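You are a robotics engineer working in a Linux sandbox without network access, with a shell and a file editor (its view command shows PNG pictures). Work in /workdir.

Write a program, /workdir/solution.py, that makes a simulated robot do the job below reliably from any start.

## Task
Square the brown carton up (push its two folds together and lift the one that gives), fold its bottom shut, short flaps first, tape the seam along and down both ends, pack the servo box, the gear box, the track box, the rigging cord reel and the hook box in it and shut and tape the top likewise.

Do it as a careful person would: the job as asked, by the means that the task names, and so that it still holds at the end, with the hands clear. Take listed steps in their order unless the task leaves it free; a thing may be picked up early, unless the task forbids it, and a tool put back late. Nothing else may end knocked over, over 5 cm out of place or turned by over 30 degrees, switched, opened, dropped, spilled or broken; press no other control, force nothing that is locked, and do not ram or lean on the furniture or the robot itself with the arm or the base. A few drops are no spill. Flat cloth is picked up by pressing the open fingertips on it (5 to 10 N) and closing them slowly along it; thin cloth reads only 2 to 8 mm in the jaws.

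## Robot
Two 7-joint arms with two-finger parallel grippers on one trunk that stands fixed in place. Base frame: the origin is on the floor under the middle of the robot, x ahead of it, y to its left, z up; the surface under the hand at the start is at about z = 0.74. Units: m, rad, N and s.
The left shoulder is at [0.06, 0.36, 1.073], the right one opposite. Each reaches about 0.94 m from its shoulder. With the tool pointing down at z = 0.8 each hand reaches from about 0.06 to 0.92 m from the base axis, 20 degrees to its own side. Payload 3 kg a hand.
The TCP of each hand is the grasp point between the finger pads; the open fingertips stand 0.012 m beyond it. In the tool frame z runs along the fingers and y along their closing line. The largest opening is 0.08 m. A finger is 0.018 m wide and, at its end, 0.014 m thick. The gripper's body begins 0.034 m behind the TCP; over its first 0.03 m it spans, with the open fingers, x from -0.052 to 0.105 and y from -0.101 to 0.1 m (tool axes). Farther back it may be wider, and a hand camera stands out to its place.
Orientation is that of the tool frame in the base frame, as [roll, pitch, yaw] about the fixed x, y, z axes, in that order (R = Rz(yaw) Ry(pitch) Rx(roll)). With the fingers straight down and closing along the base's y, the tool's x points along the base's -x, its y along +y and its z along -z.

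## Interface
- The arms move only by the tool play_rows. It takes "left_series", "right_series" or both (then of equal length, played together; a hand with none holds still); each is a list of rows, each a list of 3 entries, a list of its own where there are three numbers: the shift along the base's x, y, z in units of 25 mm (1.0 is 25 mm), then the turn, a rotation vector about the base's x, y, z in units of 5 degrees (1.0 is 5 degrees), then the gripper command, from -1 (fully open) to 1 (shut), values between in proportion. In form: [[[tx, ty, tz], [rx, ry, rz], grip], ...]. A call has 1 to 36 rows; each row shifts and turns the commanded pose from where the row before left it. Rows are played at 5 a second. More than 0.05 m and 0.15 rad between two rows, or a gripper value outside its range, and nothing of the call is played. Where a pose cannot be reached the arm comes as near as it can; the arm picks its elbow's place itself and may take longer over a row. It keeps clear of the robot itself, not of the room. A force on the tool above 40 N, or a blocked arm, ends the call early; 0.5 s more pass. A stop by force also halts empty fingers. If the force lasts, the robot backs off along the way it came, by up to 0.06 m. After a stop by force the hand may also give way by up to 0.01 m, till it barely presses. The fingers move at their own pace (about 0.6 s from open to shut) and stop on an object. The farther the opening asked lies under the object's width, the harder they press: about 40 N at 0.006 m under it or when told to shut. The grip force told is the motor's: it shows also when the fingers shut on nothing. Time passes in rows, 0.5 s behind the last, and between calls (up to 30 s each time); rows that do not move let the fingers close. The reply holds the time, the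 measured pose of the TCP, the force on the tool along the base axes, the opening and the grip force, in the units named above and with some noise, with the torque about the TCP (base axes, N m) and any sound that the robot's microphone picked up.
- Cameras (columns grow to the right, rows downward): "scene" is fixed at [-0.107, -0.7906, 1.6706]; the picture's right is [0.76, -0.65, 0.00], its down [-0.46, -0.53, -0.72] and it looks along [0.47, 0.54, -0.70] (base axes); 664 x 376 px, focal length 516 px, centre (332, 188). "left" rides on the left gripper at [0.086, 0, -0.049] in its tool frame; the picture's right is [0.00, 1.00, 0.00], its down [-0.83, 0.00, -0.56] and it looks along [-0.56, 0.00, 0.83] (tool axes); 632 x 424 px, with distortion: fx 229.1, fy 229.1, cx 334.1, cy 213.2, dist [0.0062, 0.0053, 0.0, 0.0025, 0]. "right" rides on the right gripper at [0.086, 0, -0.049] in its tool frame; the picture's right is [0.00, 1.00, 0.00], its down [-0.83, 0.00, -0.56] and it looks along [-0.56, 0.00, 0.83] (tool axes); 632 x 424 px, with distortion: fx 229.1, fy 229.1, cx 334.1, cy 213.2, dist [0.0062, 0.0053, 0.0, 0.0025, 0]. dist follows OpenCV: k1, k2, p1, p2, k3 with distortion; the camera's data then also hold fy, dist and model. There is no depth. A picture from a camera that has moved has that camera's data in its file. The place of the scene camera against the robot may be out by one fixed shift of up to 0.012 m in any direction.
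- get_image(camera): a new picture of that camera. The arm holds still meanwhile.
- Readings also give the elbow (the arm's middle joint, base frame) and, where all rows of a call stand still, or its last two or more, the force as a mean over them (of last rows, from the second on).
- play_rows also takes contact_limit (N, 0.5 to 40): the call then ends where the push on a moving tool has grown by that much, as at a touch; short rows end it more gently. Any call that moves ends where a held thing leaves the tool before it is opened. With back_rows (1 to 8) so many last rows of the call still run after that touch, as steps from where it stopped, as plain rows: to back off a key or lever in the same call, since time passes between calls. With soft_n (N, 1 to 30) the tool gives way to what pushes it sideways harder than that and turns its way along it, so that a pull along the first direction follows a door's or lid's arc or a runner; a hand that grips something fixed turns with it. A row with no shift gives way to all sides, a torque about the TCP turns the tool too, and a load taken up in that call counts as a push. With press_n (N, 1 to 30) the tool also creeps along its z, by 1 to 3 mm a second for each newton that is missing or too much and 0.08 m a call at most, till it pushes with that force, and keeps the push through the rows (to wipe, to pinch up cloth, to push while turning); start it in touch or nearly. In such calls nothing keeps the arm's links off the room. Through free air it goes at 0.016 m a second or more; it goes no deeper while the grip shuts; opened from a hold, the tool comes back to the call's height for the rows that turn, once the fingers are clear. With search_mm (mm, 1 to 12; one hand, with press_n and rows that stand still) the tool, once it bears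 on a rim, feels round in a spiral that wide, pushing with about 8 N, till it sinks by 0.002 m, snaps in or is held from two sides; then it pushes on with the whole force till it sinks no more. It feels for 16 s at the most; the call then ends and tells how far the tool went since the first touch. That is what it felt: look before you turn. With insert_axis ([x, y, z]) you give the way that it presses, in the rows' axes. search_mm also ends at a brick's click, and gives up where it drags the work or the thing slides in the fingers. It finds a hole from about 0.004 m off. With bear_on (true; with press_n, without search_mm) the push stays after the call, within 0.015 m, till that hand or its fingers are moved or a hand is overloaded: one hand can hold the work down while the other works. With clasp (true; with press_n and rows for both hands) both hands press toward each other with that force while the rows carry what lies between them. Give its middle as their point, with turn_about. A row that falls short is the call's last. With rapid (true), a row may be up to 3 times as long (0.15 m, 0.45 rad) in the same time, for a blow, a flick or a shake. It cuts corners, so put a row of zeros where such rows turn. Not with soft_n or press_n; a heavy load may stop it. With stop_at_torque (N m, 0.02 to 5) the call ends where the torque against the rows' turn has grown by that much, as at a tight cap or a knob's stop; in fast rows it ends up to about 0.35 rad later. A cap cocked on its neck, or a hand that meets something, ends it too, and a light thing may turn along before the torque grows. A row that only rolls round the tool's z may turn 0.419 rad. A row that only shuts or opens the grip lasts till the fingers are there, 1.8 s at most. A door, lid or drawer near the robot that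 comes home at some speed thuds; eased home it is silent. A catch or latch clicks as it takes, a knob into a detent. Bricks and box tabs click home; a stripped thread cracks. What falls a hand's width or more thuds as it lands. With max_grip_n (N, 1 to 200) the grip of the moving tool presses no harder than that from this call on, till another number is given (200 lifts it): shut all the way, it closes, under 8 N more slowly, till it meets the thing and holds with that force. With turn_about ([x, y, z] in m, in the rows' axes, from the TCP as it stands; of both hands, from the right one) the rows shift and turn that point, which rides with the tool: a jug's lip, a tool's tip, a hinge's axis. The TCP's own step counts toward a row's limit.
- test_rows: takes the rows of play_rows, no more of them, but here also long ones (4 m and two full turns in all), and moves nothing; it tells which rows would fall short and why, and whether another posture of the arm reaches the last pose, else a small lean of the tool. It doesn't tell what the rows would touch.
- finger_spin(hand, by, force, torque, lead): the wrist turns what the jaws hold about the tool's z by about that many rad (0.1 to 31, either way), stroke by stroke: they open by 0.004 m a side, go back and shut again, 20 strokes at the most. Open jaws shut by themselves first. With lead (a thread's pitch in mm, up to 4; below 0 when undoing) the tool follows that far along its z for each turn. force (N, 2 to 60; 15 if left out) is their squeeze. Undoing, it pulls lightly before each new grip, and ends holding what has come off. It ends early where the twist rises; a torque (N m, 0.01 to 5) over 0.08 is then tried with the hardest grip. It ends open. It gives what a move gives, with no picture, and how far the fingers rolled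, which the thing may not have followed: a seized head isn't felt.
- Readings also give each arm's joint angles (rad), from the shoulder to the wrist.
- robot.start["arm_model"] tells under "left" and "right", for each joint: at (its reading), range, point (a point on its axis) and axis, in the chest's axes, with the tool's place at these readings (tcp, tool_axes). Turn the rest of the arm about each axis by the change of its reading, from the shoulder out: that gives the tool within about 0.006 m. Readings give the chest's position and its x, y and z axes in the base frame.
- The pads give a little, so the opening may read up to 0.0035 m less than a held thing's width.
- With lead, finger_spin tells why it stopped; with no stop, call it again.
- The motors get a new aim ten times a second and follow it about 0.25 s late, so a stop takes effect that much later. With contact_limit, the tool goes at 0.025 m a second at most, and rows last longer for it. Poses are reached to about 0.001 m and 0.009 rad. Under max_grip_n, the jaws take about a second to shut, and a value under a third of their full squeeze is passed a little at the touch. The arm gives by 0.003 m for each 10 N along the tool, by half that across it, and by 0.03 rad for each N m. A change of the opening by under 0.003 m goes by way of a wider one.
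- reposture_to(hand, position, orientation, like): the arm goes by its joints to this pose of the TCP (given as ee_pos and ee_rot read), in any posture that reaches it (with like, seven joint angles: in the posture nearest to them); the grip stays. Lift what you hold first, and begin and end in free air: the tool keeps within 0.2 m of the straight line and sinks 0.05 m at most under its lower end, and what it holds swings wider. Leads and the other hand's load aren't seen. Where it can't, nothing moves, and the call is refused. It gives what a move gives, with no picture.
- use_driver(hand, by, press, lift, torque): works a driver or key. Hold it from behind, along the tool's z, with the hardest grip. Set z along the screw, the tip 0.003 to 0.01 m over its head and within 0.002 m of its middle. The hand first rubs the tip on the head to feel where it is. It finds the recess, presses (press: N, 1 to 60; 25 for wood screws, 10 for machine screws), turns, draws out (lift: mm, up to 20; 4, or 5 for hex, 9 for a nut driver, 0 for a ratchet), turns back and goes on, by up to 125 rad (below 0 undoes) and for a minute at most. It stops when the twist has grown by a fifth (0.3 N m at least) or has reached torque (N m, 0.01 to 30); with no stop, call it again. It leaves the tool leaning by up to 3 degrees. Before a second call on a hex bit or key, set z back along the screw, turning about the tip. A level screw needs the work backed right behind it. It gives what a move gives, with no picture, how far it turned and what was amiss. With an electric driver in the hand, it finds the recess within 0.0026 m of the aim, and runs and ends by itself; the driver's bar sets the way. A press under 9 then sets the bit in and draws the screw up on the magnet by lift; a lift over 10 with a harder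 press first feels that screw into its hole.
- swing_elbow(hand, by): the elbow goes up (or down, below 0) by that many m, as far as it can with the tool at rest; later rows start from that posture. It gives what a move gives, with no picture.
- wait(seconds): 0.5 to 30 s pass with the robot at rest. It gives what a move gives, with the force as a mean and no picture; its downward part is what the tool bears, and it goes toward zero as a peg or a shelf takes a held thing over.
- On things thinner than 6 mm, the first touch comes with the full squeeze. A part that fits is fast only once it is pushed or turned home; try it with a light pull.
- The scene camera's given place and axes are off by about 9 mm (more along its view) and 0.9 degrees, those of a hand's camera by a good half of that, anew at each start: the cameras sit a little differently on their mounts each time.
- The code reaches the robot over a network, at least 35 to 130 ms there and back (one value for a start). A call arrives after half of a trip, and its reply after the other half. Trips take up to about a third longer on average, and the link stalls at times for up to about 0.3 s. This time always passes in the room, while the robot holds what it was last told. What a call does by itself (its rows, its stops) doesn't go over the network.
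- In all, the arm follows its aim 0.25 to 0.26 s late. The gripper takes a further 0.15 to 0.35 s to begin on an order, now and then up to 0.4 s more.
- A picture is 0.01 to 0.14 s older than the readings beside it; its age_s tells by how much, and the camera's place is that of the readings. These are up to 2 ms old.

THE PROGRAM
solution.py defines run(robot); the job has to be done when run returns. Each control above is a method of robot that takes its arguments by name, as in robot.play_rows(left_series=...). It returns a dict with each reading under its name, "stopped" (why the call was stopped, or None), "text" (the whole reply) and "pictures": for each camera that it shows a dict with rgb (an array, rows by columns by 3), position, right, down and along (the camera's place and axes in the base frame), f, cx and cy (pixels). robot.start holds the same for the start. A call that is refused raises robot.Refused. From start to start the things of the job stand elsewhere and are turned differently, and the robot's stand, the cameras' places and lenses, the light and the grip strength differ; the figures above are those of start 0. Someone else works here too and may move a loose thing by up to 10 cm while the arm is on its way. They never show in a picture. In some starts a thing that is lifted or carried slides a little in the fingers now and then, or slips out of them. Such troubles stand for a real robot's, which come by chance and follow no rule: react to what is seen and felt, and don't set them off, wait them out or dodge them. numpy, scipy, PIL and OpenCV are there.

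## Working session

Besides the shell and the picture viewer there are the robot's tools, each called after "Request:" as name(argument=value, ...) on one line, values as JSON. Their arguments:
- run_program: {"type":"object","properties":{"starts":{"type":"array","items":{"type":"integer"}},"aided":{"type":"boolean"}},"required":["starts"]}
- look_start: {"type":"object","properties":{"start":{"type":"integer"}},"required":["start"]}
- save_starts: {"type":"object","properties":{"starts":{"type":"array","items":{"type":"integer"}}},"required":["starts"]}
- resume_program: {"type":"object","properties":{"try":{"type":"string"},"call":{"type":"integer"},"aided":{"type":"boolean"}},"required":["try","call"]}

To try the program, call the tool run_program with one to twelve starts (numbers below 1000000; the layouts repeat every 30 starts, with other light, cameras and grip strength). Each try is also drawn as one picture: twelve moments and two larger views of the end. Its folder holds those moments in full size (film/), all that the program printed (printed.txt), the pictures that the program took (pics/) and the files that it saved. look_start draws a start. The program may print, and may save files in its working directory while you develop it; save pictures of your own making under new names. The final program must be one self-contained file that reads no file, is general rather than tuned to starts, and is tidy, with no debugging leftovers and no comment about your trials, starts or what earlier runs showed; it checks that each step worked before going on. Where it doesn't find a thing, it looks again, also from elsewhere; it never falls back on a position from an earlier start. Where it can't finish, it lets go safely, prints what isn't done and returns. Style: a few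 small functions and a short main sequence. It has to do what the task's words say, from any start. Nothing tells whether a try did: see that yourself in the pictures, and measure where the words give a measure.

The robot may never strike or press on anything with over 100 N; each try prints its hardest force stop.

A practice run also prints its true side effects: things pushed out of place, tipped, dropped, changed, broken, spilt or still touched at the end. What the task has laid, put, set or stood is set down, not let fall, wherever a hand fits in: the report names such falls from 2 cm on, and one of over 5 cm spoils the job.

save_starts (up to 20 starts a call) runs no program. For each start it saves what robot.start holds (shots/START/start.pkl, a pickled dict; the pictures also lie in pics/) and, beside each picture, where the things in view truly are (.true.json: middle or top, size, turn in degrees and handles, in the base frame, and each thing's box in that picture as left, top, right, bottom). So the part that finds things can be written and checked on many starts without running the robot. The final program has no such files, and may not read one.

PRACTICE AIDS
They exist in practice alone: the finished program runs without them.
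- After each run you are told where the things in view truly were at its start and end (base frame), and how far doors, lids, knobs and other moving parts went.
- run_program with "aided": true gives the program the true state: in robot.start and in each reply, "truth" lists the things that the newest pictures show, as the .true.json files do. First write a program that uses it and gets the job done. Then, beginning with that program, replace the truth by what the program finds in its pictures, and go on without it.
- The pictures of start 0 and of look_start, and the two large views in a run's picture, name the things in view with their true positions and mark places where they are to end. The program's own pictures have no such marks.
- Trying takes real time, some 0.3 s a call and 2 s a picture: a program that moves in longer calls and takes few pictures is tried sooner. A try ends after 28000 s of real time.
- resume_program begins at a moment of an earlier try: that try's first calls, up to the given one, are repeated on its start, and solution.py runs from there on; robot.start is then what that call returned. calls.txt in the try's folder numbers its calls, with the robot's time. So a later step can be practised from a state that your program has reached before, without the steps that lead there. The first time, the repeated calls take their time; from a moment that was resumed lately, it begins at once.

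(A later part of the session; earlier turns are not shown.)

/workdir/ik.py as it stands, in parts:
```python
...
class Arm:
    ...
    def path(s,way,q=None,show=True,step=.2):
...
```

Request:
run_program(starts=[212,213,214,216,218])

```text
start 212: the program ran to its end; ended at 886 s after 379 calls; force stops 0; side effects: none; picture: runs/066_start212/film.png
truly, at the start (base frame, m): brown carton middle [0.425, -0.094, 0.742], turned -88.0 degrees; servo box middle [0.437, 0.184, 0.759], turned -86.0 degrees; brown carton inside top [0.385, -0.095, 0.813], turned -88.0 degrees; gear box middle [0.436, 0.084, 0.758], turned -95.0 degrees; track box middle [0.347, 0.176, 0.76], turned -93.0 degrees; rigging cord reel middle [0.346, 0.074, 0.76], turned 90.0 degrees; hook box middle [0.524, 0.118, 0.761], turned -84.0 degrees; yellow duster middle [0.585, 0.359, 0.756]; brown carton back top flap middle [0.511, -0.231, 0.751], turned to 0.0 degrees (shut 90.0, open 0.0); brown carton back wall middle [0.43, -0.234, 0.751], turned to 178.0 degrees (shut 90.0, open 0.0); brown carton front top flap middle [0.506, -0.091, 0.742], turned to 0.0 degrees (shut 90.0, open 0.0); brown carton left top flap middle [0.501, -0.061, 0.748], turned to 0.0 degrees (shut 90.0, open 0.0); brown carton right top flap middle [0.508, -0.261, 0.744], turned to -0.0 degrees (shut 90.0, open 0.0); brown carton left wall middle [0.424, -0.064, 0.748], turned to 2.0 degrees (shut 90.0, open 0.0); brown carton right wall middle [0.431, -0.264, 0.744], turned to 2.0 degrees (shut 90.0, open 0.0); blue bench towel middle [0.445, 0.39, 0.756]
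truly, at the end (base frame, m): brown carton middle [0.449, -0.066, 0.787], turned 35.0 degrees; servo box middle [0.51, -0.148, 0.756], turned -55.0 degrees; brown carton inside top [0.49, -0.125, 0.748], turned 35.0 degrees; track box middle [0.533, -0.095, 0.761], turned -55.0 degrees; red tape gun middle [0.469, -0.445, 0.775], turned 9.0 degrees; tape gun board middle [0.463, -0.447, 0.743], turned -82.0 degrees; yellow duster middle [0.585, 0.359, 0.756]; goods board middle [0.432, 0.134, 0.743], turned -90.0 degrees; brown carton right top flap middle [0.544, -0.087, 0.829], turned to 90.0 degrees (shut 90.0, open 0.0); brown carton back top flap middle [0.511, -0.155, 0.833], turned to 89.9 degrees (shut 90.0, open 0.0); brown carton front top flap middle [0.469, -0.095, 0.833], turned to 90.3 degrees (shut 90.0, open 0.0); brown carton right wall middle [0.574, -0.067, 0.787], turned to 89.9 degrees (shut 90.0, open 0.0); brown carton back wall middle [0.531, -0.184, 0.787], turned to 90.1 degrees (shut 90.0, open 0.0); blue bench towel middle [0.445, 0.39, 0.756]; brown carton left top flap middle [0.436, -0.163, 0.829], turned to 90.0 degrees (shut 90.0, open 0.0); blue club t-shirt middle [0.605, -0.715, 0.771]
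truly, parts that move: brown carton back top flap turns from 90 (shut) to 0 (open) degrees: 0 at the start, -0.6 to 90.1 on the way, 89.9 at the end; brown carton back wall turns from 90 (shut) to 0 (open) degrees: 178 at the start, 45 to 178 on the way, 90.1 at the end; brown carton front top flap turns from 90 (shut) to 0 (open) degrees: 0 at the start, 0 to 90.3 on the way, 90.3 at the end; brown carton left top flap turns from 90 (shut) to 0 (open) degrees: 0 at the start, -0.7 to 134.4 on the way, 90 at the end; brown carton right top flap turns from 90 (shut) to 0 (open) degrees: -0 at the start, -0.2 to 134 on the way, 90 at the end; brown carton left wall turns from 90 (shut) to 0 (open) degrees: 2 at the start, 2 to 135 on the way, 89.9 at the end; brown carton right wall turns from 90 (shut) to 0 (open) degrees: 2 at the start, 2 to 135 on the way, 89.9 at the end; brown carton left bottom flap turns from 90 (shut) to 0 (open) degrees: 0 at the start, 0 to 134.2 on the way, 89.7 at the end
The carton is packed and taped.

start 213: the program ran to its end; ended at 918 s after 380 calls; force stops 0; side effects: none; picture: runs/066_start213/film.png
truly, at the start (base frame, m): brown carton middle [0.478, -0.088, 0.742], turned -89.0 degrees; servo box middle [0.428, 0.194, 0.759], turned -87.0 degrees; brown carton inside top [0.438, -0.088, 0.813], turned -89.0 degrees; gear box middle [0.427, 0.094, 0.758], turned -96.0 degrees; track box middle [0.338, 0.187, 0.76], turned -94.0 degrees; rigging cord reel middle [0.337, 0.085, 0.76], turned 89.0 degrees; hook box middle [0.514, 0.128, 0.761], turned -85.0 degrees; brown carton back wall middle [0.479, -0.228, 0.751], turned to 178.0 degrees (shut 90.0, open 0.0); brown carton back top flap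 middle [0.56, -0.227, 0.751], turned to 0.0 degrees (shut 90.0, open 0.0); brown carton back bottom flap middle [0.398, -0.228, 0.751], turned to 0.0 degrees (shut 90.0, open 0.0); leaflet middle [0.75, -0.175, 0.873], turned -90.0 degrees; yellow duster middle [0.585, 0.359, 0.756]; brown carton front top flap middle [0.559, -0.087, 0.742], turned to 0.0 degrees (shut 90.0, open 0.0); red tape gun middle [0.485, -0.473, 0.775], turned -1.0 degrees; brown carton left wall middle [0.477, -0.058, 0.748], turned to 2.0 degrees (shut 90.0, open 0.0); brown carton left top flap middle [0.555, -0.057, 0.748], turned to 0.0 degrees (shut 90.0, open 0.0)
truly, at the end (base frame, m): brown carton middle [0.446, -0.068, 0.787], turned 35.0 degrees; servo box middle [0.506, -0.149, 0.756], turned -56.0 degrees; brown carton inside top [0.487, -0.126, 0.748], turned 35.0 degrees; gear box middle [0.472, -0.098, 0.755], turned -54.0 degrees; track box middle [0.528, -0.095, 0.761], turned -55.0 degrees; red tape gun middle [0.485, -0.473, 0.775], turned 0.0 degrees; tape gun board middle [0.483, -0.473, 0.743], turned -91.0 degrees; yellow duster middle [0.585, 0.359, 0.756]; goods board middle [0.422, 0.144, 0.743], turned -91.0 degrees; brown carton right top flap middle [0.541, -0.088, 0.829], turned to 90.0 degrees (shut 90.0, open 0.0); brown carton back top flap middle [0.508, -0.156, 0.833], turned to 90.0 degrees (shut 90.0, open 0.0); brown carton back wall middle [0.529, -0.185, 0.787], turned to 90.2 degrees (shut 90.0, open 0.0); brown carton front top flap middle [0.466, -0.097, 0.833], turned to 90.3 degrees (shut 90.0, open 0.0); brown carton right wall middle [0.571, -0.068, 0.787], turned to 89.8 degrees (shut 90.0, open 0.0); brown carton left top flap middle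 [0.433, -0.165, 0.829], turned to 90.0 degrees (shut 90.0, open 0.0); blue bench towel middle [0.445, 0.39, 0.756]
truly, parts that move: brown carton back wall turns from 90 (shut) to 0 (open) degrees: 178 at the start, 45 to 178 on the way, 90.2 at the end; brown carton back top flap turns from 90 (shut) to 0 (open) degrees: 0 at the start, -0.4 to 90.2 on the way, 90 at the end; brown carton back bottom flap turns from 90 (shut) to 0 (open) degrees: 0 at the start, 0 to 90.2 on the way, 90 at the end; brown carton front top flap turns from 90 (shut) to 0 (open) degrees: 0 at the start, 0 to 90.3 on the way, 90.3 at the end; brown carton left wall turns from 90 (shut) to 0 (open) degrees: 2 at the start, 2 to 135 on the way, 89.8 at the end; brown carton left top flap turns from 90 (shut) to 0 (open) degrees: 0 at the start, -1.5 to 134.3 on the way, 90 at the end; brown carton left bottom flap turns from 90 (shut) to 0 (open) degrees: 0 at the start, 0 to 134 on the way, 89.7 at the end; brown carton front bottom flap turns from 90 (shut) to 0 (open) degrees: 0 at the start, 0 to 90.3 on the way, 90 at the end
The carton is packed and taped.

start 214: the program ran to its end; ended at 899 s after 388 calls; force stops 0; side effects: none; picture: runs/066_start214/film.png
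truly, at the start (base frame, m): servo box middle [0.47, 0.137, 0.759], turned -83.0 degrees; brown carton inside top [0.432, -0.14, 0.813], turned -93.0 degrees; gear box middle [0.475, 0.037, 0.758], turned -92.0 degrees; track box middle [0.381, 0.124, 0.76], turned -90.0 degrees; rigging cord reel middle [0.386, 0.022, 0.76], turned 93.0 degrees; hook box middle [0.56, 0.076, 0.761], turned -81.0 degrees; brown carton back wall middle [0.464, -0.282, 0.751], turned to 178.0 degrees (shut 90.0, open 0.0); brown carton back top flap middle [0.545, -0.287, 0.751], turned to 0.0 degrees (shut 90.0, open 0.0); brown carton right wall middle [0.462, -0.312, 0.744], turned to 2.0 degrees (shut 90.0, open 0.0); brown carton back bottom flap middle [0.383, -0.277, 0.751], turned to 0.0 degrees (shut 90.0, open 0.0); brown carton right top flap middle [0.539, -0.316, 0.744], turned to -0.0 degrees (shut 90.0, open 0.0); brown carton left wall middle [0.474, -0.112, 0.748], turned to 2.0 degrees (shut 90.0, open 0.0); brown carton front top flap middle [0.553, -0.147, 0.742], turned to 0.0 degrees (shut 90.0, open 0.0); brown carton left top flap middle [0.551, -0.117, 0.748], turned to 0.0 degrees (shut 90.0, open 0.0); brown carton right bottom flap middle [0.385, -0.307, 0.744], turned to -0.0 degrees (shut 90.0, open 0.0); brown carton front bottom flap middle [0.391, -0.138, 0.742], turned to 0.0 degrees (shut 90.0, open 0.0)
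truly, at the end (base frame, m): brown carton middle [0.49, -0.122, 0.787], turned 32.0 degrees; servo box middle [0.547, -0.203, 0.756], turned -58.0 degrees; track box middle [0.571, -0.151, 0.761], turned -58.0 degrees; red tape gun middle [0.51, -0.496, 0.775], turned 1.0 degrees; brown carton back top flap middle [0.547, -0.213, 0.833], turned to 89.8 degrees (shut 90.0, open 0.0); brown carton left top flap middle [0.472, -0.218, 0.829], turned to 90.0 degrees (shut 90.0, open 0.0); tape gun board middle [0.507, -0.497, 0.743], turned -91.0 degrees; yellow duster middle [0.635, 0.309, 0.756]; brown carton back wall middle [0.566, -0.243, 0.787], turned to 90.1 degrees (shut 90.0, open 0.0); blue bench towel middle [0.495, 0.34, 0.756]; goods board middle [0.468, 0.086, 0.743], turned -87.0 degrees; brown carton left wall middle [0.442, -0.236, 0.787], turned to 89.9 degrees (shut 90.0, open 0.0); brown carton front top flap middle [0.509, -0.152, 0.833], turned to 90.3 degrees (shut 90.0, open 0.0); brown carton right top flap middle [0.584, -0.148, 0.829], turned to 90.0 degrees (shut 90.0, open 0.0); leaflet middle [0.788, -0.23, 0.873], turned -90.0 degrees; brown carton back bottom flap middle [0.547, -0.213, 0.742], turned to 90.0 degrees (shut 90.0, open 0.0)
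truly, parts that move: brown carton back wall turns from 90 (shut) to 0 (open) degrees: 178 at the start, 45 to 178 on the way, 90.1 at the end; brown carton back top flap turns from 90 (shut) to 0 (open) degrees: 0 at the start, -0.5 to 90 on the way, 89.8 at the end; brown carton right wall turns from 90 (shut) to 0 (open) degrees: 2 at the start, 2 to 135 on the way, 89.9 at the end; brown carton back bottom flap turns from 90 (shut) to 0 (open) degrees: 0 at the start, -0.4 to 90 on the way, 90 at the end; brown carton right top flap turns from 90 (shut) to 0 (open) degrees: -0 at the start, -1.3 to 134.6 on the way, 90 at the end; brown carton left wall turns from 90 (shut) to 0 (open) degrees: 2 at the start, 2 to 135 on the way, 89.9 at the end; brown carton front top flap turns from 90 (shut) to 0 (open) degrees: 0 at the start, 0 to 90.3 on the way, 90.3 at the end; brown carton left top flap turns from 90 (shut) to 0 (open) degrees: 0 at the start, 0 to 134.4 on the way, 90 at the end
The carton is packed and taped.

start 216: the program ran to its end; ended at 908 s after 381 calls; force stops 0; side effects: none; picture: runs/066_start216/film.png
truly, at the start (base frame, m): brown carton middle [0.483, -0.19, 0.742], turned -94.0 degrees; servo box middle [0.497, 0.086, 0.759], turned -88.0 degrees; brown carton inside top [0.443, -0.187, 0.813], turned -94.0 degrees; gear box middle [0.493, -0.014, 0.758], turned -97.0 degrees; track box middle [0.406, 0.081, 0.76], turned -95.0 degrees; rigging cord reel middle [0.403, -0.021, 0.76], turned 88.0 degrees; hook box middle [0.581, 0.018, 0.761], turned -86.0 degrees; yellow duster middle [0.635, 0.259, 0.756]; brown carton back top flap middle [0.554, -0.336, 0.751], turned to 0.0 degrees (shut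 90.0, open 0.0); brown carton back wall middle [0.473, -0.33, 0.751], turned to 178.0 degrees (shut 90.0, open 0.0); brown carton back bottom flap middle [0.392, -0.324, 0.751], turned to 0.0 degrees (shut 90.0, open 0.0); brown carton front top flap middle [0.564, -0.196, 0.742], turned to 0.0 degrees (shut 90.0, open 0.0); goods board middle [0.49, 0.036, 0.743], turned -92.0 degrees; brown carton left top flap middle [0.562, -0.166, 0.748], turned to 0.0 degrees (shut 90.0, open 0.0); red tape gun middle [0.498, -0.539, 0.775], turned 7.0 degrees; leaflet middle [0.797, -0.278, 0.873], turned -86.0 degrees
truly, at the end (base frame, m): brown carton middle [0.496, -0.174, 0.787], turned 29.0 degrees; servo box middle [0.547, -0.261, 0.756], turned -59.0 degrees; track box middle [0.575, -0.211, 0.761], turned -60.0 degrees; brown carton back top flap middle [0.549, -0.268, 0.833], turned to 89.8 degrees (shut 90.0, open 0.0); brown carton left top flap middle [0.474, -0.269, 0.829], turned to 90.0 degrees (shut 90.0, open 0.0); red tape gun middle [0.499, -0.538, 0.775], turned 8.0 degrees; brown carton back wall middle [0.567, -0.299, 0.787], turned to 90.1 degrees (shut 90.0, open 0.0); yellow duster middle [0.635, 0.259, 0.756]; blue bench towel middle [0.495, 0.29, 0.756]; brown carton right top flap middle [0.589, -0.204, 0.829], turned to 90.0 degrees (shut 90.0, open 0.0); brown carton front top flap middle [0.514, -0.205, 0.833], turned to 90.3 degrees (shut 90.0, open 0.0); brown carton left wall middle [0.443, -0.286, 0.787], turned to 89.9 degrees (shut 90.0, open 0.0); tape gun board middle [0.497, -0.54, 0.743], turned -83.0 degrees; leaflet middle [0.797, -0.278, 0.873], turned -86.0 degrees; goods board middle [0.49, 0.036, 0.743], turned -92.0 degrees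; brown carton back bottom flap middle [0.549, -0.268, 0.742], turned to 90.0 degrees (shut 90.0, open 0.0)
truly, parts that move: brown carton back top flap turns from 90 (shut) to 0 (open) degrees: 0 at the start, -0.5 to 90 on the way, 89.8 at the end; brown carton back wall turns from 90 (shut) to 0 (open) degrees: 178 at the start, 45 to 178 on the way, 90.1 at the end; brown carton back bottom flap turns from 90 (shut) to 0 (open) degrees: 0 at the start, -0.2 to 90 on the way, 90 at the end; brown carton front top flap turns from 90 (shut) to 0 (open) degrees: 0 at the start, -0.3 to 90.3 on the way, 90.3 at the end; brown carton left top flap turns from 90 (shut) to 0 (open) degrees: 0 at the start, -1.4 to 134 on the way, 90 at the end; brown carton left wall turns from 90 (shut) to 0 (open) degrees: 2 at the start, 2 to 135 on the way, 89.9 at the end; brown carton left bottom flap turns from 90 (shut) to 0 (open) degrees: 0 at the start, 0 to 134.4 on the way, 89.7 at the end; brown carton front bottom flap turns from 90 (shut) to 0 (open) degrees: 0 at the start, 0 to 90.3 on the way, 90 at the end
The carton is packed and taped.

start 218: the program ran to its end; ended at 888 s after 382 calls; force stops 0; side effects: none; picture: runs/066_start218/film.png
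truly, at the start (base frame, m): brown carton middle [0.479, -0.094, 0.742], turned -104.0 degrees; servo box middle [0.455, 0.195, 0.759], turned -86.0 degrees; brown carton inside top [0.441, -0.085, 0.813], turned -104.0 degrees; gear box middle [0.455, 0.095, 0.758], turned -95.0 degrees; track box middle [0.365, 0.187, 0.76], turned -93.0 degrees; rigging cord reel middle [0.365, 0.085, 0.76], turned 90.0 degrees; hook box middle [0.542, 0.13, 0.761], turned -84.0 degrees; brown carton back wall middle [0.445, -0.23, 0.751], turned to 178.0 degrees (shut 90.0, open 0.0); brown carton back top flap middle [0.524, -0.25, 0.751], turned to 0.0 degrees (shut 90.0, open 0.0); brown carton right wall middle [0.438, -0.259, 0.744], turned to 2.0 degrees (shut 90.0, open 0.0); brown carton right top flap middle [0.513, -0.278, 0.744], turned to -0.0 degrees (shut 90.0, open 0.0); brown carton back bottom flap middle [0.367, -0.21, 0.751], turned to 0.0 degrees (shut 90.0, open 0.0); brown carton right bottom flap middle [0.363, -0.24, 0.744], turned to -0.0 degrees (shut 90.0, open 0.0); brown carton front top flap middle [0.558, -0.114, 0.742], turned to 0.0 degrees (shut 90.0, open 0.0); brown carton left wall middle [0.487, -0.065, 0.748], turned to 2.0 degrees (shut 90.0, open 0.0); brown carton left top flap middle [0.562, -0.084, 0.748], turned to 0.0 degrees (shut 90.0, open 0.0)
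truly, at the end (base frame, m): brown carton middle [0.447, -0.066, 0.787], turned 36.0 degrees; servo box middle [0.508, -0.147, 0.756], turned -55.0 degrees; brown carton inside top [0.488, -0.124, 0.748], turned 36.0 degrees; gear box middle [0.471, -0.097, 0.755], turned -54.0 degrees; track box middle [0.528, -0.093, 0.761], turned -54.0 degrees; red tape gun middle [0.455, -0.469, 0.775], turned 16.0 degrees; tape gun board middle [0.457, -0.473, 0.743], turned -76.0 degrees; yellow duster middle [0.585, 0.359, 0.756]; goods board middle [0.45, 0.145, 0.743], turned -90.0 degrees; brown carton right top flap middle [0.542, -0.086, 0.829], turned to 90.0 degrees (shut 90.0, open 0.0); brown carton back top flap middle [0.51, -0.154, 0.833], turned to 89.9 degrees (shut 90.0, open 0.0); brown carton front top flap middle [0.467, -0.095, 0.833], turned to 90.3 degrees (shut 90.0, open 0.0); brown carton right wall middle [0.571, -0.065, 0.787], turned to 89.9 degrees (shut 90.0, open 0.0); blue bench towel middle [0.445, 0.39, 0.756]; brown carton back wall middle [0.53, -0.183, 0.787], turned to 90.1 degrees (shut 90.0, open 0.0); brown carton left top flap middle [0.435, -0.163, 0.829], turned to 90.0 degrees (shut 90.0, open 0.0)
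truly, parts that move: brown carton back wall turns from 90 (shut) to 0 (open) degrees: 178 at the start, 45 to 178 on the way, 90.1 at the end; brown carton back top flap turns from 90 (shut) to 0 (open) degrees: 0 at the start, -0.6 to 90.1 on the way, 89.9 at the end; brown carton right wall turns from 90 (shut) to 0 (open) degrees: 2 at the start, 2 to 135 on the way, 89.9 at the end; brown carton right top flap turns from 90 (shut) to 0 (open) degrees: -0 at the start, -0.2 to 134.5 on the way, 90 at the end; brown carton back bottom flap turns from 90 (shut) to 0 (open) degrees: 0 at the start, 0 to 90 on the way, 90 at the end; brown carton right bottom flap turns from 90 (shut) to 0 (open) degrees: -0 at the start, -0 to 134.1 on the way, 89.7 at the end; brown carton front top flap turns from 90 (shut) to 0 (open) degrees: 0 at the start, 0 to 90.3 on the way, 90.3 at the end; brown carton left wall turns from 90 (shut) to 0 (open) degrees: 2 at the start, 2 to 135 on the way, 89.9 at the end
The carton is packed and taped.
```

```bash
cd /workdir && ls runs/066_start212 runs/066_start212/film runs/066_start212/pics | tr '\n' ' '; echo; grep -c . runs/066_start212/calls.txt; grep get_image runs/066_start212/calls.txt | tr '\n' ';'
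```

```text
runs/066_start212: calls.txt film film.png pics printed.txt solution.py  runs/066_start212/film: 00_0s.png 01_36s.png 02_60s.png 03_94s.png 04_146s.png 05_202s.png 06_290s.png 07_371s.png 08_515s.png 09_711s.png 10_790s.png 11_886s.png  runs/066_start212/pics: 000_left.json 000_left.png 000_right.json 000_right.png 000_scene.json 000_scene.png 006_left.json 006_left.png 008_left.json 008_left.png 011_left.json 011_left.png 013_left.json 013_left.png 018_right.json 018_right.png 021_right.json 021_right.png 023_right.json 023_right.png 026_right.json 026_right.png 031_right.json 031_right.png 034_right.json 034_right.png 036_right.json 036_right.png 063_right.json 063_right.png 085_right.json 085_right.png 101_right.json 101_right.png 112_right.json 112_right.png 140_right.json 140_right.png 143_right.json 143_right.png 145_right.json 145_right.png 153_left.json 153_left.png 198_right.json 198_right.png 222_right.json 222_right.png 225_left.json 225_left.png 227_left.json 227_left.png 229_left.json 229_left.png 240_right.json 240_right.png 243_left.json 243_left.png 245_left.json 245_left.png 247_left.json 247_left.png 258_right.json 258_right.png 261_left.json 261_left.png 263_left.json 263_left.png 266_left.json 266_left.png 277_right.json 277_right.png 281_left.json 281_left.png 283_left.json 283_left.png 285_left.json 285_left.png 295_right.json 295_right.png 299_left.json 299_left.png 301_left.json 301_left.png 303_left.json 303_left.png 313_right.json 313_right.png 324_right.json 324_right.png 338_right.json 338_right.png 348_right.json 348_right.png 374_right.json 374_right.png 377_right.json 377_right.png 379_right.json 379_right.png 386_left.json 386_left.png 430_right.json 430_right.png 
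379
5 6.7 s get_image;7 9.3 s get_image;9 11.9 s get_image;11 14.5 s get_image;15 23.2 s get_image;17 25.8 s get_image;19 28.4 s get_image;21 31.0 s get_image;25 39.4 s get_image;27 41.3 s get_image;29 43.9 s get_image;47 96.2 s get_image;64 138.9 s get_image;76 190.9 s get_image;85 217.1 s get_image;110 258.8 s get_image;113 265.0 s get_image;115 267.1 s get_image;122 284.9 s get_image;162 387.8 s get_image;183 440.2 s get_image;186 445.9 s get_image;188 447.3 s get_image;190 450.9 s get_image;200 473.3 s get_image;203 478.4 s get_image;205 479.8 s get_image;207 483.6 s get_image;217 504.7 s get_image;220 509.9 s get_image;222 511.5 s get_image;224 515.4 s get_image;235 538.8 s get_image;238 544.1 s get_image;240 546.0 s get_image;242 549.8 s get_image;252 570.8 s get_image;255 576.7 s get_image;257 578.3 s get_image;259 581.9 s get_image;269 604.4 s get_image;279 632.0 s get_image;291 686.4 s get_image;300 711.4 s get_image;325 752.9 s get_image;328 759.2 s get_image;330 761.3 s get_image;337 779.0 s get_image;378 881.7 s get_image;
```

View /workdir/runs/066_start212/film.png

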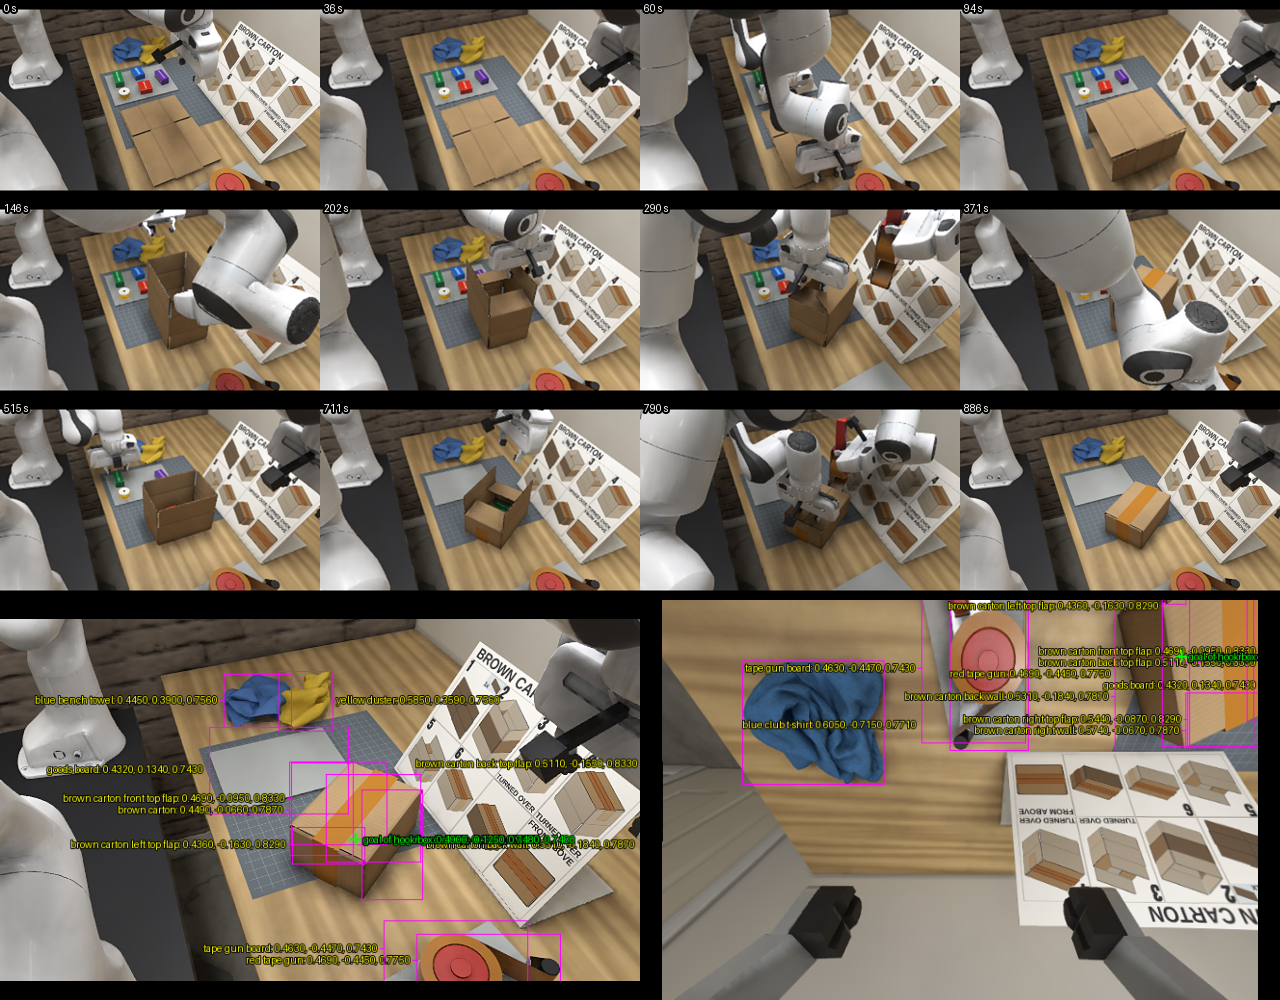

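```bash
cd /workdir && cat > ver.py <<'EOF'
import sys,glob,os,json,cv2,numpy as np
rows=[]
for run in sorted(sum((glob.glob('runs/'+a) for a in sys.argv[1:]),[])):
    P=[p for p in sorted(glob.glob(run+'/pics/*.png')) if not os.path.basename(p).startswith('000')]
    hand=[p.split('_')[-1][:-4] for p in P]
    L=[i for i,h in enumerate(hand) if h=='left' and i>7]
    # groups of left pictures: single ones are looks with the gun in hand, longer ones are goods
    groups=[]
    for i in L:
        if groups and groups[-1][-1]==i-1: groups[-1].append(i)
        else: groups.append([i])
    goods=[g for g in groups if len(g)>1 and g is not groups[0] and g is not groups[-1]]
    first_good=goods[0][0]; before=[g for g in groups if g[-1]<first_good][-1]
    picks=[before[-1]+1,goods[-1][-1]+1,len(P)-1]
    tiles=[]
    for k,i in enumerate(picks):
        im=cv2.imread(P[i]); t=im[30:330,170:500] if k!=1 else im[90:300,220:451]
        if k==1: t=np.uint8(255*(t/255.)**.6)
        t=cv2.resize(t,(297,270),interpolation=cv2.INTER_CUBIC); cv2.putText(t,run.split('start')[1]+' '+os.path.basename(P[i])[:3],(2,14),0,.5,(0,255,255),1); tiles.append(t)
    f=cv2.imread(sorted(glob.glob(run+'/film/*.png'))[-1]); h,w=f.shape[:2]
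    t=f[int(h*.3):int(h*.95),int(w*.35):int(w*.8)]; t=np.uint8(255*(t/255.)**.7)
    tiles.append(cv2.resize(t,(330,270),interpolation=cv2.INTER_CUBIC))
    rows.append(np.hstack(tiles)); print(run,len(goods),'fetches',open(run+'/printed.txt').read().strip().replace('\n',' | '))
cv2.imwrite('v/a.png',np.vstack(rows))
EOF
python3 ver.py '066*'
```

```text
runs/066_start212 5 fetches The carton is packed and taped.
runs/066_start213 5 fetches The carton is packed and taped.
runs/066_start214 5 fetches The carton is packed and taped.
runs/066_start216 5 fetches The carton is packed and taped.
runs/066_start218 5 fetches The carton is packed and taped.
```

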